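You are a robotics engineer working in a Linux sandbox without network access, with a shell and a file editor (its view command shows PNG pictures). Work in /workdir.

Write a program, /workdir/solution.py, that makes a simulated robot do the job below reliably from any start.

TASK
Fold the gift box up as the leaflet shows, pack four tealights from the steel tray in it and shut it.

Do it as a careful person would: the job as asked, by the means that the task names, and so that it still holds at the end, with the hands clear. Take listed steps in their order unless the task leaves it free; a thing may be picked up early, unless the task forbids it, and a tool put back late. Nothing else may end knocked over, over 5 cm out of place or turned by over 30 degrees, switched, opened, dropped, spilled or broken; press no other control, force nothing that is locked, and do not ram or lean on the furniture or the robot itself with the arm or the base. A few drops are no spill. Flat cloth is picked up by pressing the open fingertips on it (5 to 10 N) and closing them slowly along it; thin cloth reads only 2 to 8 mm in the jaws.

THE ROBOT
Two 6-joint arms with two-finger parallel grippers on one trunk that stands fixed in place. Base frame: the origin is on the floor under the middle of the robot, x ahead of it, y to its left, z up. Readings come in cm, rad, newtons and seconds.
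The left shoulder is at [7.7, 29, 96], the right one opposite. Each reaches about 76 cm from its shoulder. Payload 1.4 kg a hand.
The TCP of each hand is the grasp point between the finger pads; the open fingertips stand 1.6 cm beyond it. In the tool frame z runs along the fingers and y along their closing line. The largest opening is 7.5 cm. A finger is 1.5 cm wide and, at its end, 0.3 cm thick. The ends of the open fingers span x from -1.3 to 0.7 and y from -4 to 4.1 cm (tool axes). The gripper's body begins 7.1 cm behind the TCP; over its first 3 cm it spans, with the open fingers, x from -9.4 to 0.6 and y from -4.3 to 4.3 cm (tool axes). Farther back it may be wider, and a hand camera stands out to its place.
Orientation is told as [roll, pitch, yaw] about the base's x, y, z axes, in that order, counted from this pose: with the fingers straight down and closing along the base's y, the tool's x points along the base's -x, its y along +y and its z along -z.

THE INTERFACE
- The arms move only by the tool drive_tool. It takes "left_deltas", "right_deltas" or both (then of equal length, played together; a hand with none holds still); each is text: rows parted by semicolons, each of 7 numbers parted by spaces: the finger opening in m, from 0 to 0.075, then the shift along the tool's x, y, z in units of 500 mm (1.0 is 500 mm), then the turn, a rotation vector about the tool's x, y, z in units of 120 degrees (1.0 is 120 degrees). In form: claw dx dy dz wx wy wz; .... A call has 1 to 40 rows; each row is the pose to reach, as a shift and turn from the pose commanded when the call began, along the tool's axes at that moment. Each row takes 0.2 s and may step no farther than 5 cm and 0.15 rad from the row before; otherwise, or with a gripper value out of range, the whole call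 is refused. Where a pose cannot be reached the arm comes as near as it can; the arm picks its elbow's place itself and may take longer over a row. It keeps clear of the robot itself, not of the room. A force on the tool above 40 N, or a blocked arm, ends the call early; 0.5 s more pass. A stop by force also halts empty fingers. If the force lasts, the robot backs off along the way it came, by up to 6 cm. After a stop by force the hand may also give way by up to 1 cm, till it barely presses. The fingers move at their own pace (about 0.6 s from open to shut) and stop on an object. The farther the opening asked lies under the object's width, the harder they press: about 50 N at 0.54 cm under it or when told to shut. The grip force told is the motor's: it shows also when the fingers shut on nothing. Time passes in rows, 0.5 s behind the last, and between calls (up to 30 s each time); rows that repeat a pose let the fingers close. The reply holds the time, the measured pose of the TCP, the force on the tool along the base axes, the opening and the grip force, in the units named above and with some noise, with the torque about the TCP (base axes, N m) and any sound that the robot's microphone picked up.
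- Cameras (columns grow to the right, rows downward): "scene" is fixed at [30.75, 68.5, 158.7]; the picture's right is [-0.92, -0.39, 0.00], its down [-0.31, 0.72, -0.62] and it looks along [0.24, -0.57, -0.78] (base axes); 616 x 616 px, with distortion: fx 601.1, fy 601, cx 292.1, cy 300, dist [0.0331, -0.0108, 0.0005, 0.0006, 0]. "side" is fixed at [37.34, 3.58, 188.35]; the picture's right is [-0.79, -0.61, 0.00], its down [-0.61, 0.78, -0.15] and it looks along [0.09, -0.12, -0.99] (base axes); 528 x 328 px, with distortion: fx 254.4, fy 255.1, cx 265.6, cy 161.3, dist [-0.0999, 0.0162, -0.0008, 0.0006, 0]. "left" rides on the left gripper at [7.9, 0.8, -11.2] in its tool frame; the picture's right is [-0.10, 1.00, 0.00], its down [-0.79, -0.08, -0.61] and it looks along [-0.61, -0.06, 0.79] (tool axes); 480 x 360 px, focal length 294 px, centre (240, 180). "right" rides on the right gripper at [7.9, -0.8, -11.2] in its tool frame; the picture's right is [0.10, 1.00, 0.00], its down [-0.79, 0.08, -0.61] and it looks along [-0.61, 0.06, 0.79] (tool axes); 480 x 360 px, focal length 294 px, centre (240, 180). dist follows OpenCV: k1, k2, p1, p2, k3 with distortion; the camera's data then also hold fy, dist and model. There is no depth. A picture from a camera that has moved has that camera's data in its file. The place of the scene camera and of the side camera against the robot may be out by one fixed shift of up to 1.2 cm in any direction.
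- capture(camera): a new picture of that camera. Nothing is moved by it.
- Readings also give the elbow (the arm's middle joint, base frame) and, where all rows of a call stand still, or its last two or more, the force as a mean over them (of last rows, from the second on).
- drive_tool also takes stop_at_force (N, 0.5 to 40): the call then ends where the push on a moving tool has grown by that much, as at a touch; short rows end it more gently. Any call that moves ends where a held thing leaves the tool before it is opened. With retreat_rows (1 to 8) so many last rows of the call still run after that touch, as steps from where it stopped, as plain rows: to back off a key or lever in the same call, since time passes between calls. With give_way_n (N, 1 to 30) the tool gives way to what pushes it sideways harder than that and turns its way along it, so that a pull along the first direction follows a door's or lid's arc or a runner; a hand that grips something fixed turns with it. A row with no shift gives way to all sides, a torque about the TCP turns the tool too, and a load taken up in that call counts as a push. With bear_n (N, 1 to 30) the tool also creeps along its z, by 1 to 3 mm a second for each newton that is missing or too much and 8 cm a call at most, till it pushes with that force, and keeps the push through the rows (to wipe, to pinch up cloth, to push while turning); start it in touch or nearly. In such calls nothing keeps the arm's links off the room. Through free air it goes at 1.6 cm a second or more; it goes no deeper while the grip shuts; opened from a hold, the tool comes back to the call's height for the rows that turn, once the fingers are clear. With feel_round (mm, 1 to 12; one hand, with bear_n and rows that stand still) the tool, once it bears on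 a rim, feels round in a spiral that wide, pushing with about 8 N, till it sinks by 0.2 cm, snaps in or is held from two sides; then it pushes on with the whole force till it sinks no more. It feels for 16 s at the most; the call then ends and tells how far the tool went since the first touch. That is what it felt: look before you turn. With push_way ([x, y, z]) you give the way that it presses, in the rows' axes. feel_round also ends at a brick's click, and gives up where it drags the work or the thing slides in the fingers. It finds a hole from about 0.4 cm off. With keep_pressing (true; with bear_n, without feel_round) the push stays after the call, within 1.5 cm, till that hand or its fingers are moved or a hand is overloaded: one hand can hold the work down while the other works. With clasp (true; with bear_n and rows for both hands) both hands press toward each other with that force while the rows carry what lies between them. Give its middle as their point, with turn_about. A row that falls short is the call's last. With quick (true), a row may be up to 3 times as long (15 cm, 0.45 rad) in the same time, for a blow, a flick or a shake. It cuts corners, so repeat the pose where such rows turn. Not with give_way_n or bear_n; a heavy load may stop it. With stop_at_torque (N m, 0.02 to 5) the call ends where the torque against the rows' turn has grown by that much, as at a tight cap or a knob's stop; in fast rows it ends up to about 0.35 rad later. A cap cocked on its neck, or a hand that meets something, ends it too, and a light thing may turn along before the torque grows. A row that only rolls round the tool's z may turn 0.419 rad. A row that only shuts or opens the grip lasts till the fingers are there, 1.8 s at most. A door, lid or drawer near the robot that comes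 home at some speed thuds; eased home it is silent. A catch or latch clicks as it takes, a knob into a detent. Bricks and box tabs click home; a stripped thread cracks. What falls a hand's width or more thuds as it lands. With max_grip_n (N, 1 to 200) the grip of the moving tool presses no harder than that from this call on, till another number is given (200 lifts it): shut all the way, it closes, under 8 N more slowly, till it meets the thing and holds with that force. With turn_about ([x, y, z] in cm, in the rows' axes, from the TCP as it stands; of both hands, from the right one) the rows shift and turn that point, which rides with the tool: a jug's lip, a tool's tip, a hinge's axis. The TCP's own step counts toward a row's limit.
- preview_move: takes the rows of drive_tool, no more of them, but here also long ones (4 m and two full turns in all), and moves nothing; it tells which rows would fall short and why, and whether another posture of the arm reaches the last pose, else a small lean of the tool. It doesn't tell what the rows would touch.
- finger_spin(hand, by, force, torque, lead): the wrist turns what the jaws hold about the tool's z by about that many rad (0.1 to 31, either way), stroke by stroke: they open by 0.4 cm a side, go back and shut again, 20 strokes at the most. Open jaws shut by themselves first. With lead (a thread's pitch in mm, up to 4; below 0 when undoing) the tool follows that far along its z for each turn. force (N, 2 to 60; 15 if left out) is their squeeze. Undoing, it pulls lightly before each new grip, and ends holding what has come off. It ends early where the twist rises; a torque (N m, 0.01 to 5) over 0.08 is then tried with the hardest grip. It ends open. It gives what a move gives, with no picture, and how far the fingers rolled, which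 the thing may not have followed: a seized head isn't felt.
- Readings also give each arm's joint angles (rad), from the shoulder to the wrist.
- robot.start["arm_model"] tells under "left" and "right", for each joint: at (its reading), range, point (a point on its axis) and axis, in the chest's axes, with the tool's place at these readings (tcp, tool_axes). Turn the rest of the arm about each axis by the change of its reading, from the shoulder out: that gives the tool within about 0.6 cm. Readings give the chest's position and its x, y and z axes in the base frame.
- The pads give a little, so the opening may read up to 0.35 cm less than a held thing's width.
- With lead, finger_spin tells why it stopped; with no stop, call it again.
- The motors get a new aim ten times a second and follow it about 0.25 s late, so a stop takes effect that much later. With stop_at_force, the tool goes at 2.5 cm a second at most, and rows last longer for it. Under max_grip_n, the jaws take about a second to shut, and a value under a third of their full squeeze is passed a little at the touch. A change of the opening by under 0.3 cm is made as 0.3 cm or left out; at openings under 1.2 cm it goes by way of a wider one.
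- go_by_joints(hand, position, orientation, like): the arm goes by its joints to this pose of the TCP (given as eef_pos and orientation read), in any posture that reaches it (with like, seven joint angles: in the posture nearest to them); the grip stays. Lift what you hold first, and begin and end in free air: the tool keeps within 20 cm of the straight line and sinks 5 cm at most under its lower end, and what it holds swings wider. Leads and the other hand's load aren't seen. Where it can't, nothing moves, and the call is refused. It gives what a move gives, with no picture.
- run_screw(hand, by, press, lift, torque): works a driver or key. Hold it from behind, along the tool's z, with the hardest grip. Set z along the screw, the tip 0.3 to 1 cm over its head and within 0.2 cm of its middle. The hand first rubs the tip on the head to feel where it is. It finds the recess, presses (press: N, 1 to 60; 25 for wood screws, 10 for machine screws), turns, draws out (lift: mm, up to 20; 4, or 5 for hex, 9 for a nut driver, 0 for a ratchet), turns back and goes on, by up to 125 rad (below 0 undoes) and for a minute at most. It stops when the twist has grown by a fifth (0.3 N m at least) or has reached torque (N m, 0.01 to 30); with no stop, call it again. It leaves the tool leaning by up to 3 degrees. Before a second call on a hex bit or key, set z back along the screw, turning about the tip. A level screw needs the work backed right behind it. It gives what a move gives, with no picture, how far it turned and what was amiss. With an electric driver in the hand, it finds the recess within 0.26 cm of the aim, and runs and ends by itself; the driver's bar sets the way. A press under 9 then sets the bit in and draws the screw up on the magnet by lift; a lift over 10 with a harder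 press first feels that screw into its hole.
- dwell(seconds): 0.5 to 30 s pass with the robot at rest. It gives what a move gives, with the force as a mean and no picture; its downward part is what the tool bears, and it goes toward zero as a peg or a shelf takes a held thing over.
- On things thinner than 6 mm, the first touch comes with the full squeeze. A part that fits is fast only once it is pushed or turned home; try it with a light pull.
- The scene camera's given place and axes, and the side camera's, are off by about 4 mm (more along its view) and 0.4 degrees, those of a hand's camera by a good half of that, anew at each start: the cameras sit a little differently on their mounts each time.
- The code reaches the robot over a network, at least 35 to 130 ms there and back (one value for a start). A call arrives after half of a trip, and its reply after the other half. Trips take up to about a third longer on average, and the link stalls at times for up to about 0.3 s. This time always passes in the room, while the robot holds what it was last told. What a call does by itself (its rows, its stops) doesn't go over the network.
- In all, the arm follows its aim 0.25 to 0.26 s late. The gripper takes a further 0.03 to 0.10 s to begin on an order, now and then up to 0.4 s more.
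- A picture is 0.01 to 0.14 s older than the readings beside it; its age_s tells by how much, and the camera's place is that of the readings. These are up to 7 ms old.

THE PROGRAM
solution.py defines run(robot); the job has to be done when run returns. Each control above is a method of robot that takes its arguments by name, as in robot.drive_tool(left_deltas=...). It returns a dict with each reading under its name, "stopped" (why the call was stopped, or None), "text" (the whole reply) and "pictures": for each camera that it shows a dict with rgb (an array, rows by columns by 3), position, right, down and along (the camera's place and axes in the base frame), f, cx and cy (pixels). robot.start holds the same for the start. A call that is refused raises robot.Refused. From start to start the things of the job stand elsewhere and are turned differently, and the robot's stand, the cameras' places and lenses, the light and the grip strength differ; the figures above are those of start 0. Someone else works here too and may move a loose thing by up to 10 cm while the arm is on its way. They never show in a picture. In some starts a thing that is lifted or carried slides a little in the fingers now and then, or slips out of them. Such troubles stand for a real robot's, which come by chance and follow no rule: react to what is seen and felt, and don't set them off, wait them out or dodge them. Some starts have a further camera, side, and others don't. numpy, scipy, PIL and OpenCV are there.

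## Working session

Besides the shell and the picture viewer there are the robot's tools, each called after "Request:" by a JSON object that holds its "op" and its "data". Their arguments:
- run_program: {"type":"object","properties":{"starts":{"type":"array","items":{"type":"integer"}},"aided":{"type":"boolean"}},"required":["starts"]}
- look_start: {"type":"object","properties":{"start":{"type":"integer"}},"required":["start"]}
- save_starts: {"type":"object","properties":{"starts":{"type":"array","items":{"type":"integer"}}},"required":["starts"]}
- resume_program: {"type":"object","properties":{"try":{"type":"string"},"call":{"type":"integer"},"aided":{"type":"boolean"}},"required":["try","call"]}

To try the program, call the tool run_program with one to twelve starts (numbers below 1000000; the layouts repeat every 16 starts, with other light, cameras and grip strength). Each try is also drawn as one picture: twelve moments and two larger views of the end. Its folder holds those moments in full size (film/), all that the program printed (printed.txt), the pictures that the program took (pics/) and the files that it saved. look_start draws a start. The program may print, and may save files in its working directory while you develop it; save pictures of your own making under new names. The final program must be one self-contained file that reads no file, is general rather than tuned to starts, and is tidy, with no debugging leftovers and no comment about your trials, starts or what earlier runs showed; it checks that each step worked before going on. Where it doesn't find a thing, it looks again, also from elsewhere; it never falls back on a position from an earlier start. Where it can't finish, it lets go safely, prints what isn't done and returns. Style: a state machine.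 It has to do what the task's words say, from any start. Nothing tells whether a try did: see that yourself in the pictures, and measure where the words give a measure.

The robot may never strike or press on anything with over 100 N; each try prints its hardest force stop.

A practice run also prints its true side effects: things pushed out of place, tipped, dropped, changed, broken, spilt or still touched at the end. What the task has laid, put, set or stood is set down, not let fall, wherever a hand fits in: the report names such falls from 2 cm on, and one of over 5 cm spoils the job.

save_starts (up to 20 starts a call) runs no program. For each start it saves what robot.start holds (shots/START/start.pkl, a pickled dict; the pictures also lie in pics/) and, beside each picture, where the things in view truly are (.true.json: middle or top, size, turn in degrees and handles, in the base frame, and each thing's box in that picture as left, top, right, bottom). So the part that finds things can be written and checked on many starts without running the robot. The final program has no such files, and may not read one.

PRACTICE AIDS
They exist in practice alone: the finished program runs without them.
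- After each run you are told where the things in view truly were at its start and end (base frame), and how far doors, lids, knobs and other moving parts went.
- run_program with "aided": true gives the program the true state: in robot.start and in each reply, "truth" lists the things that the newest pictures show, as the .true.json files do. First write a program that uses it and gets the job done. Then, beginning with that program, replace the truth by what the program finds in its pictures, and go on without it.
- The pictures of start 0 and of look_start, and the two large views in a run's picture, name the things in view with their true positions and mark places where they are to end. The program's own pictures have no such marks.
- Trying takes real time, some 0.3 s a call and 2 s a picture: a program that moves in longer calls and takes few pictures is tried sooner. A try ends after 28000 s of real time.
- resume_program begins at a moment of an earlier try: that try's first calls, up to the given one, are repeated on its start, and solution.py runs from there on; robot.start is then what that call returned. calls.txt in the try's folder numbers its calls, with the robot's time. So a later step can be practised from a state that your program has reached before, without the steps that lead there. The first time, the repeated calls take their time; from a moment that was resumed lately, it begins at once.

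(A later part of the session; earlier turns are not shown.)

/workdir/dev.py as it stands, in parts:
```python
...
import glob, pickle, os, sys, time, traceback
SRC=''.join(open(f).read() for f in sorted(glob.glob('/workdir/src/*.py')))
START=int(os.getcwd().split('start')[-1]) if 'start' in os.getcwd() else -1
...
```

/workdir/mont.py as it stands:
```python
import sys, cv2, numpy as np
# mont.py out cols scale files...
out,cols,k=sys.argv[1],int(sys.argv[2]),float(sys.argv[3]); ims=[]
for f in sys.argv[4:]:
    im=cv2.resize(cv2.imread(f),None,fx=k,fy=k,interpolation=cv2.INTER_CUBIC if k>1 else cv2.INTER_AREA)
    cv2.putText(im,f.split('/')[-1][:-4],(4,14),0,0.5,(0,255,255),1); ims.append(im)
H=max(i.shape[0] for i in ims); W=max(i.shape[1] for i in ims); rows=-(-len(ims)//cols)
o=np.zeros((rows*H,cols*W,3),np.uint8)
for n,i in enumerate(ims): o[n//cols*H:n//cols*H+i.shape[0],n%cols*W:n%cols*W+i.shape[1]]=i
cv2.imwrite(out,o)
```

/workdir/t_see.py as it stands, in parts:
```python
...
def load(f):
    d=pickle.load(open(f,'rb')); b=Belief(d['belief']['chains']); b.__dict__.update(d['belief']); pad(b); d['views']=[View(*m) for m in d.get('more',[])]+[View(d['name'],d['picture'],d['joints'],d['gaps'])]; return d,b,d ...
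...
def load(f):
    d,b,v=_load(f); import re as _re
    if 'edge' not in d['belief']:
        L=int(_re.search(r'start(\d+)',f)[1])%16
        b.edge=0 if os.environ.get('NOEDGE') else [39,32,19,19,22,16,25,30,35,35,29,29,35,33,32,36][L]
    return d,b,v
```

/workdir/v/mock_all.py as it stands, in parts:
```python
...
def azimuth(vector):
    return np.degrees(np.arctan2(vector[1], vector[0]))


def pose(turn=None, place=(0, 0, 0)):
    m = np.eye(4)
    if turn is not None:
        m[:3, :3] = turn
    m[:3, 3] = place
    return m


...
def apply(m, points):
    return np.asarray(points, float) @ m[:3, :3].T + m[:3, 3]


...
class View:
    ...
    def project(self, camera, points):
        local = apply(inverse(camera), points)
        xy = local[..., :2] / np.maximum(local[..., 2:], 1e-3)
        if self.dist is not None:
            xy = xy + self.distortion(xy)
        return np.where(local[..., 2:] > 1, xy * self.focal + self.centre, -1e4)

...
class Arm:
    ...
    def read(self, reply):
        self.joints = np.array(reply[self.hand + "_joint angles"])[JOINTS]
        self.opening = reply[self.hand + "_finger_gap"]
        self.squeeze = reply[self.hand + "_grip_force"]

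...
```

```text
truly, at the start (base frame, cm): gift box middle [48.7, 22.9, 74.1], turned 172.0 degrees; tealight middle [51.0, -31.9, 75.4], turned 115.0 degrees; gift box inside top [48.6, 22.7, 74.3], turned 172.0 degrees; tealight middle [61.8, -26.3, 75.4], turned 95.0 degrees; tealight middle [59.7, -34.2, 75.4], turned 75.0 degrees; tealight middle [53.1, -24.0, 75.4], turned 135.0 degrees; gift box right lid wing middle [36.0, 2.5, 74.1], turned to 0.0 degrees (shut 90.0, open 0.0); gift box right back ear middle [36.6, 13.5, 74.1], turned to 0.0 degrees (shut 90.0, open 0.0); gift box lid middle [45.5, 1.5, 74.1], turned to -0.0 degrees (shut 90.0, open 0.0); gift box back wall middle [47.1, 11.9, 74.1], turned to -0.0 degrees (shut 90.0, open 0.0); gift box right side middle [38.2, 24.4, 74.1], turned to 0.0 degrees (shut 90.0, open 0.0); gift box lid flap middle [44.1, -8.5, 74.1], turned to 0.0 degrees (shut 90.0, open 0.0); gift box left lid wing middle [54.9, -0.2, 74.1], turned to 0.0 degrees (shut 90.0, open 0.0); gift box left back ear middle [57.5, 10.4, 74.1], turned to 0.0 degrees (shut 90.0, open 0.0); gift box right front ear middle [39.8, 35.5, 74.1], turned to -0.0 degrees (shut 90.0, open 0.0); gift box left side middle [59.1, 21.3, 74.1], turned to 0.0 degrees (shut 90.0, open 0.0)
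truly, at the end (base frame, cm): gift box middle [47.6, 5.4, 74.1], turned 177.0 degrees; tealight middle [38.0, -42.8, 75.4], turned 125.0 degrees; gift box inside top [47.6, 5.3, 74.3], turned 177.0 degrees; tealight middle [48.0, -35.2, 75.4], turned 107.0 degrees; tealight middle [47.1, -43.5, 75.4], turned 86.0 degrees; tealight middle [38.9, -34.9, 75.4], turned 146.0 degrees; gift box lid flap middle [45.9, -26.2, 74.2], turned to 1.2 degrees (shut 90.0, open 0.0); steel tray middle [43.6, -38.8, 74.6], turned -89.0 degrees; gift box right lid wing middle [38.8, -16.1, 76.0], turned to 93.1 degrees (shut 90.0, open 0.0); gift box lid middle [46.5, -16.2, 74.1], turned to -0.0 degrees (shut 90.0, open 0.0); gift box left lid wing middle [54.0, -16.9, 76.0], turned to 95.5 degrees (shut 90.0, open 0.0); gift box back wall middle [47.0, -5.6, 74.1], turned to -0.0 degrees (shut 90.0, open 0.0); gift box right back ear middle [41.7, -2.8, 76.6], turned to 85.7 degrees (shut 90.0, open 0.0); gift box left back ear middle [52.6, -2.8, 76.5], turned to 98.1 degrees (shut 90.0, open 0.0); gift box right side middle [39.4, 5.9, 76.6], turned to 89.4 degrees (shut 90.0, open 0.0); gift box left side middle [55.6, 5.0, 76.6], turned to 91.5 degrees (shut 90.0, open 0.0)
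truly, parts that move: gift box right lid wing turns from 90 (shut) to 0 (open) degrees: 0 at the start, 0 to 159.2 on the way, 93.1 at the end; gift box right back ear turns from 90 (shut) to 0 (open) degrees: 0 at the start, -19 to 145.7 on the way, 85.7 at the end; gift box lid turns from 90 (shut) to 0 (open) degrees: -0 at the start, -2 to 0.1 on the way, -0 at the end; gift box back wall turns from 90 (shut) to 0 (open) degrees: -0 at the start, -0.6 to 1.4 on the way, -0 at the end; gift box right side turns from 90 (shut) to 0 (open) degrees: 0 at the start, 0 to 144.6 on the way, 89.4 at the end; gift box lid flap turns from 90 (shut) to 0 (open) degrees: 0 at the start, 0 to 1.3 on the way, 1.2 at the end; gift box left lid wing turns from 90 (shut) to 0 (open) degrees: 0 at the start, -0.1 to 163.4 on the way, 95.5 at the end; gift box left back ear turns from 90 (shut) to 0 (open) degrees: 0 at the start, -62.1 to 165.3 on the way, 98.1 at the end

start 42: the program ran to its end; ended at 26 s after 35 calls; force stops 0; side effects: none; picture: runs/109_start42/film.png
truly, at the start (base frame, cm): gift box middle [42.3, 22.8, 74.1], turned -168.0 degrees; tealight middle [46.5, -35.2, 75.4], turned 78.0 degrees; gift box inside top [42.3, 22.6, 74.3], turned -168.0 degrees; tealight middle [37.7, -33.4, 75.4], turned 118.0 degrees; tealight middle [48.2, -27.2, 75.4], turned 98.0 degrees; tealight middle [39.4, -25.4, 75.4], turned 138.0 degrees; steel tray middle [42.9, -30.3, 74.6], turned -102.0 degrees; gift box right back ear middle [34.3, 9.8, 74.1], turned to 0.0 degrees (shut 90.0, open 0.0); gift box right lid wing middle [37.6, -0.7, 74.1], turned to 0.0 degrees (shut 90.0, open 0.0); gift box right side middle [32.0, 20.6,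 74.1], turned to -0.0 degrees (shut 90.0, open 0.0); gift box back wall middle [44.7, 12.0, 74.1], turned to -0.0 degrees (shut 90.0, open 0.0); gift box lid middle [46.9, 1.7, 74.1], turned to 0.0 degrees (shut 90.0, open 0.0); gift box lid flap middle [49.0, -8.2, 74.1], turned to 0.0 degrees (shut 90.0, open 0.0); gift box right front ear middle [29.6, 31.6, 74.1], turned to -0.0 degrees (shut 90.0, open 0.0); gift box left lid wing middle [56.3, 3.4, 74.1], turned to 0.0 degrees (shut 90.0, open 0.0); gift box left back ear middle [55.0, 14.3, 74.1], turned to 0.0 degrees (shut 90.0, open 0.0)
truly, at the end (base frame, cm): gift box middle [42.3, 22.8, 74.1], turned -168.0 degrees; tealight middle [46.5, -35.2, 75.4], turned 78.0 degrees; gift box inside top [42.3, 22.6, 74.3], turned -168.0 degrees; tealight middle [37.7, -33.4, 75.4], turned 118.0 degrees; tealight middle [48.2, -27.2, 75.4], turned 98.0 degrees; tealight middle [39.4, -25.4, 75.4], turned 138.0 degrees; steel tray middle [42.9, -30.3, 74.6], turned -102.0 degrees; gift box lid flap middle [49.0, -8.2, 74.1], turned to 0.0 degrees (shut 90.0, open 0.0); gift box right lid wing middle [37.6, -0.7, 74.1], turned to 0.0 degrees (shut 90.0, open 0.0); gift box inner wall middle [38.8, 38.9, 74.1], turned to 0.0 degrees (shut 90.0, open 0.0); gift box right front ear middle [29.6, 31.6, 74.1], turned to -0.0 degrees (shut 90.0, open 0.0); gift box wall top middle [39.4, 36.3, 74.1], turned to -0.0 degrees (shut 90.0, open 0.0); gift box front wall middle [40.0, 33.6, 74.1], turned to -0.0 degrees (shut 90.0, open 0.0); gift box lid middle [46.9, 1.7, 74.1], turned to 0.0 degrees (shut 90.0, open 0.0); gift box left front ear middle [50.2, 36.0, 74.1], turned to -0.0 degrees (shut 90.0, open 0.0);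 gift box left lid wing middle [56.3, 3.4, 74.1], turned to 0.0 degrees (shut 90.0, open 0.0)
truly, parts that move: gift box right back ear turns from 90 (shut) to 0 (open) degrees: 0 at the start, 0 to 0 on the way, 0 at the end; gift box right lid wing turns from 90 (shut) to 0 (open) degrees: 0 at the start, 0 to 0 on the way, 0 at the end; gift box right side turns from 90 (shut) to 0 (open) degrees: -0 at the start, -0 to -0 on the way, -0 at the end; gift box back wall turns from 90 (shut) to 0 (open) degrees: -0 at the start, -0 to -0 on the way, -0 at the end; gift box lid turns from 90 (shut) to 0 (open) degrees: 0 at the start, 0 to 0 on the way, 0 at the end; gift box lid flap turns from 90 (shut) to 0 (open) degrees: 0 at the start, 0 to 0 on the way, 0 at the end; gift box right front ear turns from 90 (shut) to 0 (open) degrees: -0 at the start, -0 to -0 on the way, -0 at the end; gift box left lid wing turns from 90 (shut) to 0 (open) degrees: 0 at the start, 0 to 0 on the way, 0 at the end

start 44: the program ran to its end; ended at 1072 s after 673 calls; force stops 0; side effects: gift tray was pushed out of place; picture: runs/109_start44/film.png
truly, at the start (base frame, cm): gift box middle [49.8, 35.0, 74.1], turned -169.0 degrees; tealight middle [51.5, -17.9, 75.4], turned -92.0 degrees; gift box inside top [49.9, 34.9, 74.3], turned -169.0 degrees; tealight middle [58.7, -14.0, 75.4], turned -112.0 degrees; tealight middle [47.3, -10.0, 75.4], turned -132.0 degrees; tealight middle [54.5, -6.1, 75.4], turned -152.0 degrees; gift box right back ear middle [41.6, 22.2, 74.1], turned to 0.0 degrees (shut 90.0, open 0.0); gift box right side middle [39.5, 33.0, 74.1], turned to 0.0 degrees (shut 90.0, open 0.0); gift box back wall middle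 [52.0, 24.1, 74.1], turned to -0.0 degrees (shut 90.0, open 0.0); gift box right lid wing middle [44.6, 11.7, 74.1], turned to 0.0 degrees (shut 90.0, open 0.0); gift box right front ear middle [37.3, 44.0, 74.1], turned to -0.0 degrees (shut 90.0, open 0.0); gift box lid middle [54.0, 13.8, 74.1], turned to 0.0 degrees (shut 90.0, open 0.0); gift box front wall middle [47.7, 45.9, 74.1], turned to -0.0 degrees (shut 90.0, open 0.0); gift box wall top middle [47.2, 48.6, 74.1], turned to -0.0 degrees (shut 90.0, open 0.0); gift box left back ear middle [62.3, 26.2, 74.1], turned to 0.0 degrees (shut 90.0, open 0.0); gift box left side middle [60.2, 37.0, 74.1], turned to 0.0 degrees (shut 90.0, open 0.0)
truly, at the end (base frame, cm): gift box middle [41.3, 7.7, 74.1], turned -180.0 degrees; tealight middle [44.5, 10.9, 75.3], turned -104.0 degrees; gift box inside top [41.3, 7.5, 74.3], turned -180.0 degrees; tealight middle [38.4, 10.7, 75.3], turned 14.0 degrees; tealight middle [44.8, 4.5, 75.3], turned -130.0 degrees; tealight middle [38.5, 4.6, 75.3], turned -15.0 degrees; gift box wall top middle [41.3, 16.0, 79.0], turned to 80.7 degrees (shut 90.0, open 0.0); gift box inner wall middle [41.3, 15.7, 76.7], turned to 98.4 degrees (shut 90.0, open 0.0); gift box front wall middle [41.3, 16.4, 76.6], turned to 89.5 degrees (shut 90.0, open 0.0); gift box left side middle [49.4, 7.7, 76.6], turned to 91.3 degrees (shut 90.0, open 0.0); gift box right side middle [33.1, 7.6, 76.6], turned to 88.7 degrees (shut 90.0, open 0.0); gift box left back ear middle [46.8, -0.7, 76.5], turned to 87.1 degrees (shut 90.0, open 0.0); gift box right back ear middle [35.9, -0.8, 76.6], turned to 86.8 degrees (shut 90.0, open 0.0); gift box back wall middle [41.4, -3.4, 74.1],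 turned to 0.0 degrees (shut 90.0, open 0.0); gift box lid flap middle [41.5, -23.2, 75.8], turned to 56.9 degrees (shut 90.0, open 0.0); steel tray middle [45.3, -39.8, 74.6], turned 1.0 degrees
truly, parts that move: gift box right back ear turns from 90 (shut) to 0 (open) degrees: 0 at the start, -25.8 to 147.6 on the way, 86.8 at the end; gift box right side turns from 90 (shut) to 0 (open) degrees: 0 at the start, 0 to 147.1 on the way, 88.7 at the end; gift box back wall turns from 90 (shut) to 0 (open) degrees: -0 at the start, -0.7 to 1.9 on the way, 0 at the end; gift box right lid wing turns from 90 (shut) to 0 (open) degrees: 0 at the start, 0 to 164.2 on the way, 95.9 at the end; gift box right front ear turns from 90 (shut) to 0 (open) degrees: -0 at the start, -25.3 to 149.3 on the way, 89.6 at the end; gift box lid turns from 90 (shut) to 0 (open) degrees: 0 at the start, -0.7 to 0.5 on the way, -0 at the end; gift box front wall turns from 90 (shut) to 0 (open) degrees: -0 at the start, -0 to 90.7 on the way, 89.5 at the end; gift box wall top turns from 90 (shut) to 0 (open) degrees: -0 at the start, -0.3 to 98.5 on the way, 80.7 at the end

start 45: the program ran to its end; ended at 1189 s after 775 calls; force stops 0; side effects: gift tray was pushed out of place; picture: runs/109_start45/film.png
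truly, at the start (base frame, cm): gift box middle [47.4, 37.1, 74.1], turned 19.0 degrees; tealight middle [54.9, -5.4, 75.4], turned 42.0 degrees; gift box inside top [47.4, 37.3, 74.3], turned 19.0 degrees; tealight middle [44.3, -11.3, 75.4], turned -18.0 degrees; tealight middle [47.1, -2.8, 75.4], turned 22.0 degrees; tealight middle [52.1, -13.9, 75.4], turned 2.0 degrees; gift box left front ear middle [41.1, 23.0, 74.1], turned to -0.0 degrees (shut 90.0, open 0.0); gift box left side middle [37.4, 33.7, 74.1], turned to 0.0 degrees (shut 90.0, open 0.0); leaflet middle [43.0, -59.4, 125.3], turned -180.0 degrees; gift box front wall middle [51.0, 26.6, 74.1], turned to -0.0 degrees (shut 90.0, open 0.0); gift box wall top middle [51.9, 24.0, 74.1], turned to -0.0 degrees (shut 90.0, open 0.0); gift box inner wall middle [52.8, 21.5, 74.1], turned to 0.0 degrees (shut 90.0, open 0.0); gift box left back ear middle [33.9, 44.1, 74.1], turned to 0.0 degrees (shut 90.0, open 0.0); gift box back wall middle [43.8, 47.6, 74.1], turned to -0.0 degrees (shut 90.0, open 0.0); gift box right front ear middle [61.1, 29.9, 74.1], turned to -0.0 degrees (shut 90.0, open 0.0); gift box right side middle [57.4, 40.5, 74.1], turned to 0.0 degrees (shut 90.0, open 0.0)
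truly, at the end (base frame, cm): gift box middle [38.3, -5.7, 74.1], turned -1.0 degrees; tealight middle [35.5, -8.2, 75.3], turned 84.0 degrees; gift box inside top [38.3, -5.5, 74.3], turned -1.0 degrees; tealight middle [35.3, -1.9, 75.3], turned 109.0 degrees; tealight middle [42.0, -8.1, 75.3], turned 125.0 degrees; tealight middle [41.7, -2.0, 75.3], turned 144.0 degrees; gift box wall top middle [38.2, -14.0, 79.0], turned to 79.5 degrees (shut 90.0, open 0.0); gift box inner wall middle [38.2, -13.6, 76.7], turned to 99.5 degrees (shut 90.0, open 0.0); gift box front wall middle [38.2, -14.3, 76.6], turned to 89.5 degrees (shut 90.0, open 0.0); gift box right side middle [46.4, -5.8, 76.6], turned to 91.5 degrees (shut 90.0, open 0.0); gift box left side middle [30.2, -5.5, 76.6], turned to 89.6 degrees (shut 90.0, open 0.0); gift box right back ear middle [43.9, 2.0, 76.5], turned to 102.0 degrees (shut 90.0, open 0.0); gift box left back ear middle [33.0, 2.8, 76.6], turned to 89.7 degrees (shut 90.0, open 0.0); gift box back wall middle [38.5, 5.4, 74.2], turned to 0.0 degrees (shut 90.0, open 0.0); steel tray middle [45.1, -40.4, 74.6], turned 179.0 degrees; gift box lid flap middle [38.8, 25.1, 75.8], turned to 57.4 degrees (shut 90.0, open 0.0)
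truly, parts that move: gift box left front ear turns from 90 (shut) to 0 (open) degrees: -0 at the start, -14.2 to 150.9 on the way, 89.6 at the end; gift box left side turns from 90 (shut) to 0 (open) degrees: 0 at the start, 0 to 141.3 on the way, 89.6 at the end; gift box front wall turns from 90 (shut) to 0 (open) degrees: -0 at the start, -0.1 to 90.8 on the way, 89.5 at the end; gift box wall top turns from 90 (shut) to 0 (open) degrees: -0 at the start, -0.4 to 98.2 on the way, 79.5 at the end; gift box inner wall turns from 90 (shut) to 0 (open) degrees: 0 at the start, -1.5 to 109 on the way, 99.5 at the end; gift box left back ear turns from 90 (shut) to 0 (open) degrees: 0 at the start, -14.2 to 152.1 on the way, 89.7 at the end; gift box back wall turns from 90 (shut) to 0 (open) degrees: -0 at the start, -0.6 to 2 on the way, 0 at the end; gift box right front ear turns from 90 (shut) to 0 (open) degrees: -0 at the start, -62.4 to 162 on the way, 89.6 at the end

start 46: the program ran to its end; ended at 651 s after 379 calls; force stops 0; side effects: gift tray was pushed out of place; gift is still touched; picture: runs/109_start46/film.png
truly, at the start (base frame, cm): gift box middle [46.1, 42.2, 74.1], turned 170.0 degrees; tealight middle [47.8, -9.2, 75.4], turned 147.0 degrees; gift box inside top [46.1, 42.1, 74.3], turned 170.0 degrees; tealight middle [36.0, -12.3, 75.4], turned -153.0 degrees; tealight middle [42.8, -16.8, 75.4], turned -173.0 degrees; tealight middle [40.9, -4.8, 75.4], turned 167.0 degrees; gift box right back ear middle [33.9, 33.1, 74.1], turned to 0.0 degrees (shut 90.0, open 0.0); gift box back wall middle [44.3, 31.3, 74.1], turned to -0.0 degrees (shut 90.0, open 0.0); gift box right side middle [35.7, 44.0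, 74.1], turned to 0.0 degrees (shut 90.0, open 0.0); gift box right lid wing middle [33.0, 22.2, 74.1], turned to 0.0 degrees (shut 90.0, open 0.0); gift box lid middle [42.5, 20.9, 74.1], turned to 0.0 degrees (shut 90.0, open 0.0); gift box left back ear middle [54.7, 29.6, 74.1], turned to 0.0 degrees (shut 90.0, open 0.0); gift box left side middle [56.6, 40.4, 74.1], turned to 0.0 degrees (shut 90.0, open 0.0); gift box right front ear middle [37.6, 55.1, 74.1], turned to -0.0 degrees (shut 90.0, open 0.0); gift box left lid wing middle [51.9, 19.0, 74.1], turned to 0.0 degrees (shut 90.0, open 0.0); gift box front wall middle [48.0, 53.1, 74.1], turned to -0.0 degrees (shut 90.0, open 0.0)
truly, at the end (base frame, cm): gift box middle [41.0, 8.4, 74.1], turned 179.0 degrees; tealight middle [46.1, -35.1, 75.4], turned 179.0 degrees; gift box inside top [41.0, 8.2, 74.3], turned 179.0 degrees; tealight middle [37.8, -44.0, 75.4], turned -121.0 degrees; tealight middle [46.0, -44.1, 75.4], turned -141.0 degrees; tealight middle [37.9, -35.0, 75.4], turned -161.0 degrees; gift box back wall middle [40.8, -2.7, 74.1], turned to 0.0 degrees (shut 90.0, open 0.0); gift box right back ear middle [31.9, -2.4, 76.5], turned to -11.4 degrees (shut 90.0, open 0.0); gift box right side middle [32.6, 8.6, 76.6], turned to 84.8 degrees (shut 90.0, open 0.0); gift box left back ear middle [49.5, -2.7, 76.5], turned to -12.2 degrees (shut 90.0, open 0.0); gift box inner wall middle [41.3, 24.9, 74.2], turned to 0.0 degrees (shut 90.0, open 0.0); gift box left side middle [49.2, 8.2, 76.6], turned to 88.2 degrees (shut 90.0, open 0.0); gift box wall top middle [41.3, 22.2, 74.2], turned to -0.0 degrees (shut 90.0, open 0.0); gift box lid middle [40.5, -13.2, 74.2], turned to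 -0.0 degrees (shut 90.0, open 0.0); gift box front wall middle [41.2, 19.5, 74.2], turned to 0.0 degrees (shut 90.0, open 0.0); gift box right front ear middle [35.7, 16.8, 76.8], turned to 90.0 degrees (shut 90.0, open 0.0)
truly, parts that move: gift box right back ear turns from 90 (shut) to 0 (open) degrees: 0 at the start, -27.8 to 0 on the way, -11.4 at the end; gift box back wall turns from 90 (shut) to 0 (open) degrees: -0 at the start, -0.5 to 0.8 on the way, 0 at the end; gift box right side turns from 90 (shut) to 0 (open) degrees: 0 at the start, 0 to 147.8 on the way, 84.8 at the end; gift box right lid wing turns from 90 (shut) to 0 (open) degrees: 0 at the start, 0 to 0.2 on the way, 0.2 at the end; gift box lid turns from 90 (shut) to 0 (open) degrees: 0 at the start, 0 to 0.1 on the way, -0 at the end; gift box left back ear turns from 90 (shut) to 0 (open) degrees: 0 at the start, -29.8 to 0.1 on the way, -12.2 at the end; gift box left side turns from 90 (shut) to 0 (open) degrees: 0 at the start, 0 to 147.5 on the way, 88.2 at the end; gift box right front ear turns from 90 (shut) to 0 (open) degrees: -0 at the start, -27.7 to 151.7 on the way, 90 at the end

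start 47: the program ran to its end; ended at 1136 s after 737 calls; force stops 0; side effects: gift tray was pushed out of place; picture: runs/109_start47/film.png
truly, at the start (base frame, cm): gift box middle [51.3, 37.2, 74.1], turned 162.0 degrees; tealight middle [48.0, -10.8, 75.4], turned 39.0 degrees; gift box inside top [51.2, 37.0, 74.3], turned 162.0 degrees; tealight middle [56.2, -10.9, 75.4], turned 59.0 degrees; tealight middle [56.1, -19.9, 75.4], turned 19.0 degrees; tealight middle [47.9, -19.8, 75.4], turned -1.0 degrees; gift box right lid wing middle [35.5, 19.2, 74.1], turned to 0.0 degrees (shut 90.0, open 0.0); gift box lid middle [44.7, 16.6, 74.1], turned to 0.0 degrees (shut 90.0, open 0.0); gift box right back ear middle [37.9, 29.9, 74.1], turned to 0.0 degrees (shut 90.0, open 0.0); gift box lid flap middle [41.6, 7.0, 74.1], turned to 0.0 degrees (shut 90.0, open 0.0); gift box back wall middle [47.9, 26.7, 74.1], turned to -0.0 degrees (shut 90.0, open 0.0); gift box left lid wing middle [53.7, 13.4, 74.1], turned to 0.0 degrees (shut 90.0, open 0.0); steel tray middle [52.1, -15.3, 74.6], turned 179.0 degrees; gift box right side middle [41.2, 40.4, 74.1], turned to 0.0 degrees (shut 90.0, open 0.0); gift box left back ear middle [57.9, 23.5, 74.1], turned to 0.0 degrees (shut 90.0, open 0.0); gift box left side middle [61.3, 34.0, 74.1], turned to 0.0 degrees (shut 90.0, open 0.0)
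truly, at the end (base frame, cm): gift box middle [40.8, 6.7, 74.1], turned 179.0 degrees; tealight middle [43.9, 9.3, 75.3], turned 95.0 degrees; gift box inside top [40.8, 6.5, 74.3], turned 179.0 degrees; tealight middle [37.8, 9.7, 75.3], turned 143.0 degrees; tealight middle [44.3, 3.5, 75.3], turned 107.0 degrees; tealight middle [37.8, 3.4, 75.3], turned 152.0 degrees; gift box wall top middle [40.9, 15.1, 79.0], turned to 80.3 degrees (shut 90.0, open 0.0); gift box front wall middle [40.9, 15.4, 76.6], turned to 89.5 degrees (shut 90.0, open 0.0); gift box inner wall middle [40.8, 14.7, 76.7], turned to 98.7 degrees (shut 90.0, open 0.0); gift box lid flap middle [40.5, -14.9, 92.0], turned to 56.9 degrees (shut 90.0, open 0.0); gift box left side middle [48.9, 6.6, 76.6], turned to 91.4 degrees (shut 90.0, open 0.0); gift box right side middle [32.6, 6.8, 76.6], turned to 88.9 degrees (shut 90.0, open 0.0); gift box lid middle [40.6, -10.6, 83.7], turned to 12.9 degrees (shut 90.0, open 0.0); gift box left lid wing middle [48.0, -9.4, 85.1], turned to 97.4 degrees (shut 90.0, open 0.0); gift box right lid wing middle [33.1, -9.3, 85.1], turned to 96.2 degrees (shut 90.0, open 0.0); gift box left back ear middle [46.1, -1.7, 76.5], turned to 90.1 degrees (shut 90.0, open 0.0)
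truly, parts that move: gift box right lid wing turns from 90 (shut) to 0 (open) degrees: 0 at the start, 0 to 167.3 on the way, 96.2 at the end; gift box lid turns from 90 (shut) to 0 (open) degrees: 0 at the start, -2 to 32.3 on the way, 12.9 at the end; gift box right back ear turns from 90 (shut) to 0 (open) degrees: 0 at the start, -14.6 to 147.1 on the way, 86.9 at the end; gift box lid flap turns from 90 (shut) to 0 (open) degrees: 0 at the start, 0 to 108.7 on the way, 56.9 at the end; gift box back wall turns from 90 (shut) to 0 (open) degrees: -0 at the start, -0.6 to 90.5 on the way, 90.5 at the end; gift box left lid wing turns from 90 (shut) to 0 (open) degrees: 0 at the start, 0 to 167.1 on the way, 97.4 at the end; gift box right side turns from 90 (shut) to 0 (open) degrees: 0 at the start, 0 to 141.5 on the way, 88.9 at the end; gift box left back ear turns from 90 (shut) to 0 (open) degrees: 0 at the start, -59.7 to 165.6 on the way, 90.1 at the end
```

```bash
cd /workdir; for s in 33 34 36 37 39 40 41 42 44 45 46 47; do echo "=== $s"; grep -E "TROUBLE|ENOUGH|Error|Traceback" runs/109_start$s/log.txt | cut -c1-190 | head -7; done; sed -n '/== raise_lid/,$p' runs/109_start37/log.txt | cut -c1-200 | head -30
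```

```text
=== 33
TROUBLE Lost the box is not where it was in raise_lid/hold_front/look
TROUBLE Lost the box is not where it was in raise_lid/hold_front/look
TROUBLE Lost the box is not where it was in raise_lid/hold_front/look
ENOUGH in raise_lid
=== 34
TROUBLE Lost the box is not where it was in raise_lid/hold_front/look
TROUBLE Lost the box is not where it was in raise_lid/hold_front/look
TROUBLE Lost the box is not where it was in raise_lid/hold_front/look
TROUBLE Lost the box is not where it was in raise_lid/hold_front/look
ENOUGH in raise_lid
=== 36
TROUBLE Lost the box is not where it was in raise_lid/hold_front/look
TROUBLE Lost the box is not where it was in raise_lid/hold_front/look
TROUBLE Lost the box is not where it was in raise_lid/hold_front/look
TROUBLE Lost the box is not where it was in raise_lid/hold_front/look
ENOUGH in raise_lid
=== 37
TROUBLE Lost the box is not where it was in raise_lid/hold_front/look
TROUBLE Lost the box is not where it was in raise_lid/hold_front/look
TROUBLE Lost the box is not where it was in raise_lid/hold_front/look
TROUBLE Lost the box is not where it was in raise_lid/hold_front/look
ENOUGH in raise_lid
=== 39
TROUBLE Stopped stopped in row 7 (right hand): the held thing left the tool; the commanded pose is now the measured one in pack/set_tealight/carry_tealight
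TROUBLE Stopped stopped in row 6 (right hand): the held thing left the tool; the commanded pose is now the measured one in pack/set_tealight/carry_tealight
TROUBLE Lost the box is not where it was in raise_lid/hold_front/look
TROUBLE Lost the box is not where it was in raise_lid/hold_front/look
ENOUGH in raise_lid
=== 40
TROUBLE Failed the tray is not where it was in move_tray_aside/tray_is_aside/slide_tray
TROUBLE Lost the box is not where it was in raise_lid/hold_front/look
TROUBLE Lost the box is not where it was in raise_lid/hold_front/look
TROUBLE Lost the box is not where it was in raise_lid/hold_front/look
TROUBLE Lost the box is not where it was in raise_lid/hold_front/look
=== 41
TROUBLE Failed the tray's rim is not between the fingers in raise_flap/tray_is_aside/slide_tray
ENOUGH in raise_flap
=== 42
TROUBLE Failed the tray is not where it was in move_tray_aside/tray_is_aside/slide_tray
TROUBLE Failed the tray is not where it was in move_tray_aside/tray_is_aside/slide_tray
TROUBLE Failed the tray is not where it was in move_tray_aside/tray_is_aside/slide_tray
TROUBLE Failed the tray is not where it was in move_tray_aside/tray_is_aside/slide_tray
ENOUGH in move_tray_aside
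=== 44
TROUBLE Lost the box is not where it was in raise_lid/hold_front/look
TROUBLE Lost the box is not where it was in raise_lid/hold_front/look
TROUBLE Lost the box is not where it was in raise_lid/hold_front/look
TROUBLE Lost the box is not where it was in raise_lid/hold_front/look
ENOUGH in raise_lid
=== 45
TROUBLE Failed the wing+ does not stay up in raise_wings/fold_up
TROUBLE Lost the box is not where it was in raise_lid/hold_front/look
TROUBLE Lost the box is not where it was in raise_lid/hold_front/look
TROUBLE Lost the box is not where it was in raise_lid/hold_front/look
TROUBLE Lost the box is not where it was in raise_lid/hold_front/look
=== 46
ENOUGH in raise_front_wall
=== 47
TROUBLE Lost the box is not where it was in raise_lid/hold_front/look
TROUBLE Lost the box is not where it was in raise_lid/hold_front/look
ENOUGH in raise_lid
== raise_lid (call 530, t 819, real 904)
[534] hold_front le 8/52 x2 LOST box 0.1 -0.1 0 z0.4 | fe-=98~11(90)*
TROUBLE Lost the box is not where it was in raise_lid/hold_front/look
[539] survey/<genexpr> sc 224/166 x1 box 0.6 -0.3 -0 z0.4 | fr=93~2(90) rim=97~7(80)* fe-=98~11(90)* be-=89~2(90?)
[540] survey/<genexpr> si 187/180 x1 box 0.5 -0.2 -0 z0.4 | rim=97~7(80)*
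[541] survey/<genexpr> le 235/164 x1 box 0.5 -0.2 -1 z0.4 | rim=97~7(80)*
[542] survey/<genexpr> ri 222/181 x1 box 0.6 -0.1 -0 z0.4 | rim=97~7(80)*
== raise_lid (call 542, t 828, real 914)
[546] hold_front le 6/54 x2 LOST box 0.6 -0.1 -0 z0.4 | rim=97~7(80)*
TROUBLE Lost the box is not where it was in raise_lid/hold_front/look
[550] survey/<genexpr> sc 228/167 x1 box 0.6 -0.2 -0 z0.4 | rim=97~6(80)*
[551] survey/<genexpr> si 176/173 x1 box 0.6 -0.1 -0 z0.4 | rim=97~6(80)*
[552] survey/<genexpr> le 233/165 x1 box 0.6 -0.2 -0 z0.4 | rim=96~6(80)*
[553] survey/<genexpr> ri 230/187 x1 box 0.6 -0.1 -0 z0.4 | rim=97~6(80)*
== raise_lid (call 553, t 837, real 922)
[557] hold_front le 4/41 x2 LOST box 0.6 -0.1 -0 z0.4 | rim=97~6(80)*
TROUBLE Lost the box is not where it was in raise_lid/hold_front/look
[561] survey/<genexpr> sc 226/167 x1 box 0.6 -0.1 -0 z0.4 | rim=96~6(80)*
[562] survey/<genexpr> si 176/172 x1 box 0.6 -0.1 -0 z0.4 | rim=96~6(80)*
[563] survey/<genexpr> le 259/188 x1 box 0.6 -0.1 -0 z0.4 | rim=98~6(80)*
[564] survey/<genexpr> ri 232/185 x1 box 0.6 -0.0 -0 z0.4 | rim=98~6(80)*
== raise_lid (call 564, t 846, real 931)
[568] hold_front le 7/46 x2 LOST box 0.6 -0.0 -0 z0.4 | rim=98~6(80)*
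TROUBLE Lost the box is not where it was in raise_lid/hold_front/look
ENOUGH in raise_lid
END raise_lid call 568 t 851 real 934 bk=0 fr=90 in=99 be-=90 fe-=90 w-=98 s-=92 lid=-0 fl=57 be+=88 fe+=90 w+=96 s+=89 rim=80 | 37.1 7.6 -179
```

```bash
cd /workdir; ls runs/109_start42/looks; cat runs/109_start42/log.txt | cut -c1-160 | head -40; python mont.py v/m.png 3 1 runs/109_start37/looks/534.jpg runs/109_start42/pics/0{10,13,16,19,22}*right.png 2>&1 | tail -1; ls runs/109_start42/pics | head -40; sed -n '/^def find_tray/,$p' src/c_pictures.py; sed -n '/^def tray_/,/^def find_tray/p' src/c_pictures.py
```

```text
004.jpg
004.pkl
005.jpg
005.pkl
006.jpg
006.pkl
007.jpg
007.pkl
tray011.pkl
tray014.pkl
tray018.pkl
tray021.pkl
tray025.pkl
tray028.pkl
tray032.pkl
tray035.pkl
== find_things (call 0, t 0, real 0)
[4] survey/<genexpr> sc 468/345 x1 box -0.5 0.8 0 z0.2 |
[5] survey/<genexpr> si 189/161 x1 box -0.4 0.6 0 z0.1 |
[6] survey/<genexpr> le 327/231 x1 box -0.3 0.3 0 z0.2 |
[7] survey/<genexpr> ri 199/147 x1 box -0.0 0.1 0 z0.2 |
== move_tray_aside (call 7, t 3, real 9)
[11] tray 42.1 -30.6 -12 true ([42.9, -30.3], -102.0)
[14] tray 46.6 -29.6 -9 true ([42.9, -30.3], -102.0)
TROUBLE Failed the tray is not where it was in move_tray_aside/tray_is_aside/slide_tray
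== move_tray_aside (call 15, t 13, real 17)
[18] tray 42.1 -30.1 -12 true ([42.9, -30.3], -102.0)
[21] tray 46.1 -29.6 -6 true ([42.9, -30.3], -102.0)
TROUBLE Failed the tray is not where it was in move_tray_aside/tray_is_aside/slide_tray
== move_tray_aside (call 22, t 18, real 21)
[25] tray 42.1 -30.1 -12 true ([42.9, -30.3], -102.0)
[28] tray 46.6 -29.6 -6 true ([42.9, -30.3], -102.0)
TROUBLE Failed the tray is not where it was in move_tray_aside/tray_is_aside/slide_tray
== move_tray_aside (call 29, t 22, real 25)
[32] tray 42.1 -30.1 -12 true ([42.9, -30.3], -102.0)
[35] tray 46.6 -29.6 -6 true ([42.9, -30.3], -102.0)
TROUBLE Failed the tray is not where it was in move_tray_aside/tray_is_aside/slide_tray
ENOUGH in move_tray_aside
END move_tray_aside call 35 t 26 real 29 bk=-0 fr=-0 in=0 be-=0 fe-=-0 w-=0 s-=0 lid=0 fl=0 be+=0 fe+=-0 w+=0 s+=-0 rim=-0 | 42.3 22.8 -168

000_left.json
000_left.png
000_right.json
000_right.png
000_scene.json
000_scene.png
000_side.json
000_side.png
004_scene.json
004_scene.png
005_side.json
005_side.png
006_left.json
006_left.png
007_right.json
007_right.png
012_right.json
012_right.png
015_right.json
015_right.png
019_right.json
019_right.png
023_right.json
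023_right.png
027_right.json
027_right.png
031_right.json
031_right.png
035_right.json
035_right.png
039_right.json
039_right.png
def find_tray(view, camera, near, table):
    """The pose of a rim of the tray's size, turned by under 45 degrees from `near`, or None."""
    tones, shown = view.chart(camera, level_grid(near[:2, 3], 28, table + TRAY_RIM))
    rough = cv2.morphologyEx(tones[..., 2], cv2.MORPH_GRADIENT, np.ones((2, 2), np.uint8))
    rough = np.minimum(rough / 0.3, 1)
    corners = np.array([(1, 1), (-1, 1), (-1, -1), (1, -1)])
    rim, outside, around = (stencil([corners * (np.array(TRAY_SIZE) / 2 + grown)], 16)
                            - stencil([corners * (np.array(TRAY_SIZE) / 2 + grown - 1)], 16)
                            for grown in (0.25, 1.75, 2.75))
    pattern = rim / rim.sum() - (outside + around) / (outside + around).sum()
    offset, turn, score = best_match([(rough * shown, pattern)], np.arange(0, 180, 3))
    turn += 90 * round((azimuth(near[:, 0]) - turn) / 90)
    found = pose(rz(turn), [*near[:2, 3] + offset, table + TRAY_FLOOR])
    return found if score > 0.33 else None
```

```bash
cd /workdir; python mont.py v/m.png 3 1 runs/109_start37/looks/534.jpg runs/109_start42/pics/012_right.png runs/109_start42/pics/015_right.png; ls t_tray*; cat t_tray.py | head -40; grep -h "tray" runs/109_start{40,41}/log.txt | cut -c1-150
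```

```text
== move_tray_aside (call 7, t 3, real 8)
[11] tray 48.4 -22.6 -42 true ([48.9, -22.2], -130.0)
[14] tray 48.4 -22.6 -36 true ([48.9, -22.2], -130.0)
== move_tray_aside (call 23, t 25, real 25)
[26] tray 44.9 -38.8 -6 true ([45.6, -38.4], -91.0)
[29] tray 48.9 -37.8 0 true ([45.6, -38.4], -91.0)
TROUBLE Failed the tray is not where it was in move_tray_aside/tray_is_aside/slide_tray
== move_tray_aside (call 30, t 31, real 31)
[33] tray 45.9 -38.8 0 true ([45.6, -38.4], -91.0)
[524] tray 45.4 -36.8 0 true ([45.6, -38.4], -91.0)
[527] tray 45.4 -38.8 0 true ([45.6, -38.4], -91.0)
[541] tray 45.5 -38.3 0 true ([45.6, -39.0], -89.0)
== move_tray_aside (call 7, t 4, real 8)
[11] tray 55.9 -29.7 -15 true ([56.4, -29.1], -105.0)
[14] tray 55.9 -29.7 -12 true ([56.4, -29.1], -105.0)
== move_tray_aside (call 21, t 25, real 26)
[24] tray 45.0 -38.2 -6 true ([45.7, -38.2], -90.0)
[27] tray 45.5 -38.2 6 true ([45.7, -38.2], -90.0)
== move_tray_aside (call 35, t 40, real 39)
[38] tray 46.6 -40.1 0 true ([46.6, -39.2], -89.0)
[520] tray 46.6 -37.1 0 true ([46.6, -39.2], -89.0)
[523] tray 47.1 -37.6 0 true ([46.6, -39.2], -89.0)
[535] tray 44.1 -37.5 0 true ([44.6, -39.3], -89.0)
[538] tray 44.6 -37.5 0 true ([44.6, -39.3], -89.0)
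TROUBLE Failed the tray's rim is not between the fingers in raise_flap/tray_is_aside/slide_tray
[549] tray 44.1 -37.5 0 true ([44.6, -39.3], -89.0)
[552] tray 45.1 -37.5 0 true ([44.6, -39.3], -89.0)
[564] tray 43.2 -37.4 0 true ([43.7, -39.2], -89.0)
[567] tray 43.2 -38.9 0 true ([43.7, -39.2], -89.0)ls: cannot access 't_tray*': No such file or directory
cat: t_tray.py: No such file or directory
```

View /workdir/v/m.png

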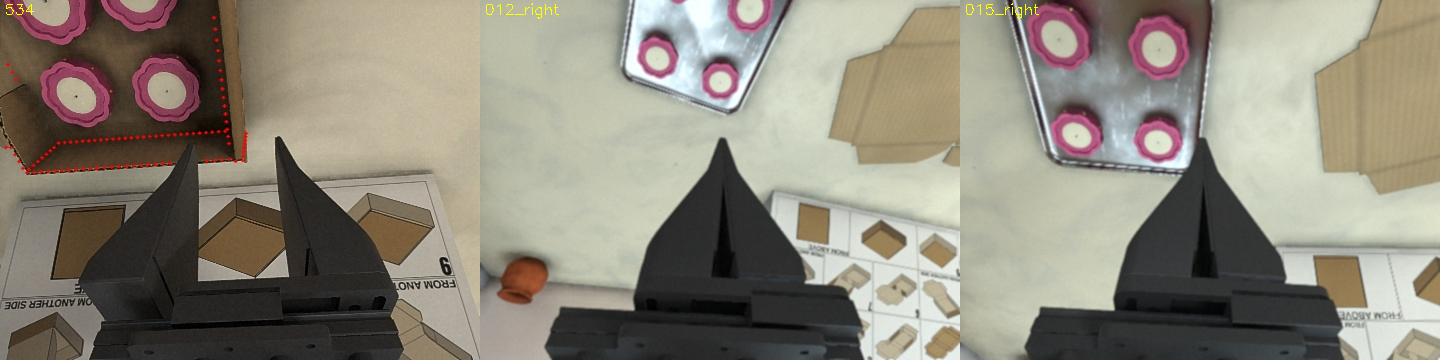

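```bash
cd /workdir; grep -n "tray" dev.py | head; grep -n "def level_grid" -B1 -A32 src/c_pictures.py; ls runs/10[5-9]*/looks/tray*.pkl | wc -l; python - <<'E'
import pickle
d=pickle.load(open('runs/109_start41/looks/tray520.pkl','rb')); print({k:(v if k!='picture' else 0) for k,v in d.items()})
E
```

```text
76:_tray=find_tray
77:def find_tray(view,camera,near,table):
78:    m=_tray(view,camera,near,table); t=SPY.truth.get('steel tray') if SPY else None
80:        os.makedirs('looks',exist_ok=True); pickle.dump(dict(name=view.name,picture=view.picture,camera=camera,near=near,table=table,tray=t),open('looks/tray%03d.pkl'%view.n,'wb'))
81:        print('[%d] tray'%SPY.n,None if m is None else '%.1f %.1f %.0f'%(*m[:2,3],azimuth(m[:,0])),'true',t and (t['centre'][:2],t['yaw']))
213-
214:def level_grid(middle, half, height):
215-    steps = np.arange(-round(half / CELL), round(half / CELL) + 1) * CELL
216-    x, y = np.meshgrid(middle[0] + steps, middle[1] + steps)
217-    return np.dstack([x, y, np.full_like(x, height)])
218-
219-
220-def stencil(polygons, half):
221-    """A chart that is 1 inside the polygons; their origin is its middle."""
222-    cells = round(half / CELL)
223-    chart = np.zeros((2 * cells + 1, 2 * cells + 1), np.float32)
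224-    for polygon in polygons:
225-        corners = np.round((np.clip(polygon, -200, 200) / CELL + cells) * 8).astype(np.int32)
226-        cv2.fillConvexPoly(chart, corners, 1.0, shift=3)
227-    return chart
228-
229-
230-def best_match(pairs, turns):
231-    """The shift and turn at which patterns agree best with their charts, and how well."""
232-    scores = 0
233-    for chart, pattern in pairs:
234-        middle = (len(pattern) // 2,) * 2
235-        scores = scores + np.array([cv2.matchTemplate(chart.astype(np.float32), cv2.warpAffine(
236-            pattern, cv2.getRotationMatrix2D(middle, -float(turn), 1), pattern.shape), cv2.TM_CCORR)
237-            for turn in turns])
238-    k, row, column = np.unravel_index(scores.argmax(), scores.shape)
239-    return (np.array([column, row]) - scores.shape[1] // 2) * CELL, turns[k], scores.max()
240-
241-
242-def find_tray(view, camera, near, table):
243-    """The pose of a rim of the tray's size, turned by under 45 degrees from `near`, or None."""
244-    tones, shown = view.chart(camera, level_grid(near[:2, 3], 28, table + TRAY_RIM))
245-    rough = cv2.morphologyEx(tones[..., 2], cv2.MORPH_GRADIENT, np.ones((2, 2), np.uint8))
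246-    rough = np.minimum(rough / 0.3, 1)
195
{'name': 'right', 'picture': 0, 'camera': array([[ 6.15806558e-01,  5.88113231e-01,  5.24313943e-01,
         3.28765759e+01],
       [ 7.87891282e-01, -4.57036833e-01, -4.12728315e-01,
        -2.81195401e+01],
       [-3.10019887e-03,  6.67263187e-01, -7.44815566e-01,
         1.10564790e+02],
       [ 0.00000000e+00,  0.00000000e+00,  0.00000000e+00,
         1.00000000e+00]]), 'near': array([[  1.        ,   0.        ,   0.        ,  46.60860066],
       [  0.        ,   1.        ,   0.        , -40.11933454],
       [  0.        ,   0.        ,   1.        ,  74.48394216],
       [  0.        ,   0.        ,   0.        ,   1.        ]]), 'table': np.float64(74.4585050424308), 'tray': {'name': 'steel tray', 'centre': [46.6, -39.2, 74.6], 'size': [17.0, 19.0, 1.2], 'yaw': -89.0, 'tilt': 0, 'foot_top_z': [74.0, 75.2], 'n': 520}}
```

```bash
cd /workdir; cat > t_tray.py <<'E'
from t_see import *
src=''.join(open(f).read() for f in sorted(glob.glob('src/*.py'))); G={}; exec(src,G)
def outline(v,cam,x,y,yaw,z,col,im):
    c=np.array([(1,1),(-1,1),(-1,-1),(1,-1)])*(8.5,9.5); P=apply(pose(rz(yaw),(x,y,z)),np.c_[c,np.zeros(4)])
    cv2.polylines(im,[np.int32(v.project(cam,P))],True,col,1)
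E_=[];ims=[]
for f in sorted(glob.glob('runs/10[5-9]*/looks/tray*.pkl')):
    d=pickle.load(open(f,'rb')); t=d['tray']
    if not t: continue
    v=G['View'](d['name'],d['picture'],None,None); m=G['find_tray'](v,d['camera'],d['near'],d['table'])
    tag=f[5:8]+'_'+f.split('start')[1].replace('/looks/tray','_')[:-4]
    e=[9,9,9] if m is None else [*(m[:2,3]-t['centre'][:2]),(azimuth(m[:,0])-t['yaw']+45)%90-45]; E_.append(e)
    if np.hypot(*e[:2])>1.4 or abs(e[2])>4.5:
        print(tag,np.round(e,1),'tab %.1f'%d['table'],end=' | ')
        im=v.rgb[...,::-1].copy(); outline(v,d['camera'],*t['centre'][:2],t['yaw'],75.2,(0,255,0),im)
        if m is not None: outline(v,d['camera'],*m[:2,3],azimuth(m[:,0]),d['table']+1.2,(0,0,255),im)
        cv2.putText(im,tag,(3,350),0,.6,(0,255,255)); ims.append(im[:240] if 0 else im)
E_=np.array(E_); print('\n',len(E_),len(ims),'rms',np.sqrt((E_**2).mean(0)).round(2),'mean',E_.mean(0).round(2))
ims=ims[::max(1,len(ims)//12)][:12]; ims+=[ims[0]*0]*(-len(ims)%4)
cv2.imwrite('v/m.png',cv2.resize(np.vstack([np.hstack(ims[i:i+4]) for i in range(0,len(ims),4)]),None,fx=.85,fy=.85,interpolation=cv2.INTER_AREA))
E
time python t_tray.py
```

```text
106_2_625 [0.2 0.8 6. ] tab 74.3 | 106_6_014 [-0.4  2.9  4. ] tab 74.3 | 106_8_729 [ 0.3 -1.6  1. ] tab 74.3 | 107_13_753 [-0.6 -1.9  0. ] tab 74.3 | 107_20_512 [-0.9  0.3  5. ] tab 74.4 | 107_20_686 [-1.5  0.3 -1. ] tab 74.4 | 107_25_662 [-1.4 -0.5  0. ] tab 74.3 | 107_26_014 [3.8 0.2 3. ] tab 74.2 | 107_7_026 [-0.1  0.9 -5. ] tab 74.1 | 107_7_029 [-0.1  1.4  1. ] tab 74.1 | 109_36_442 [-1.2  0.9 -1. ] tab 74.3 | 109_39_648 [0.3 1.4 0. ] tab 74.6 | 109_40_026 [-0.7 -0.4 -5. ] tab 74.0 | 109_40_029 [3.3 0.6 1. ] tab 74.0 | 109_40_524 [-0.2  1.6  1. ] tab 74.6 | 109_41_024 [-0.7 -0.  -6. ] tab 74.2 |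 109_41_027 [-0.2 -0.   6. ] tab 74.2 | 109_41_520 [ 0.   2.1 -1. ] tab 74.5 | 109_41_523 [ 0.5  1.6 -1. ] tab 74.5 | 109_41_535 [-0.5  1.8 -1. ] tab 74.5 | 109_41_538 [ 0.   1.8 -1. ] tab 74.5 | 109_41_549 [-0.5  1.8 -1. ] tab 74.5 | 109_41_552 [ 0.5  1.8 -1. ] tab 74.5 | 109_41_564 [-0.5  1.8 -1. ] tab 74.5 | 109_42_014 [3.7 0.7 3. ] tab 74.2 | 109_42_021 [3.2 0.7 6. ] tab 74.2 | 109_42_028 [3.7 0.7 6. ] tab 74.2 | 109_42_035 [3.7 0.7 6. ] tab 74.2 | 109_45_596 [0.7 1.4 1. ] tab 74.4 | 109_45_611 [ 0.6  1.4 -2. ] tab 74.4 | 
 195 30 rms [0.86 0.68 1.78] mean [-0.2   0.2   0.45]
real	0m9.358s
user	0m9.422s
sys	0m0.088s
```

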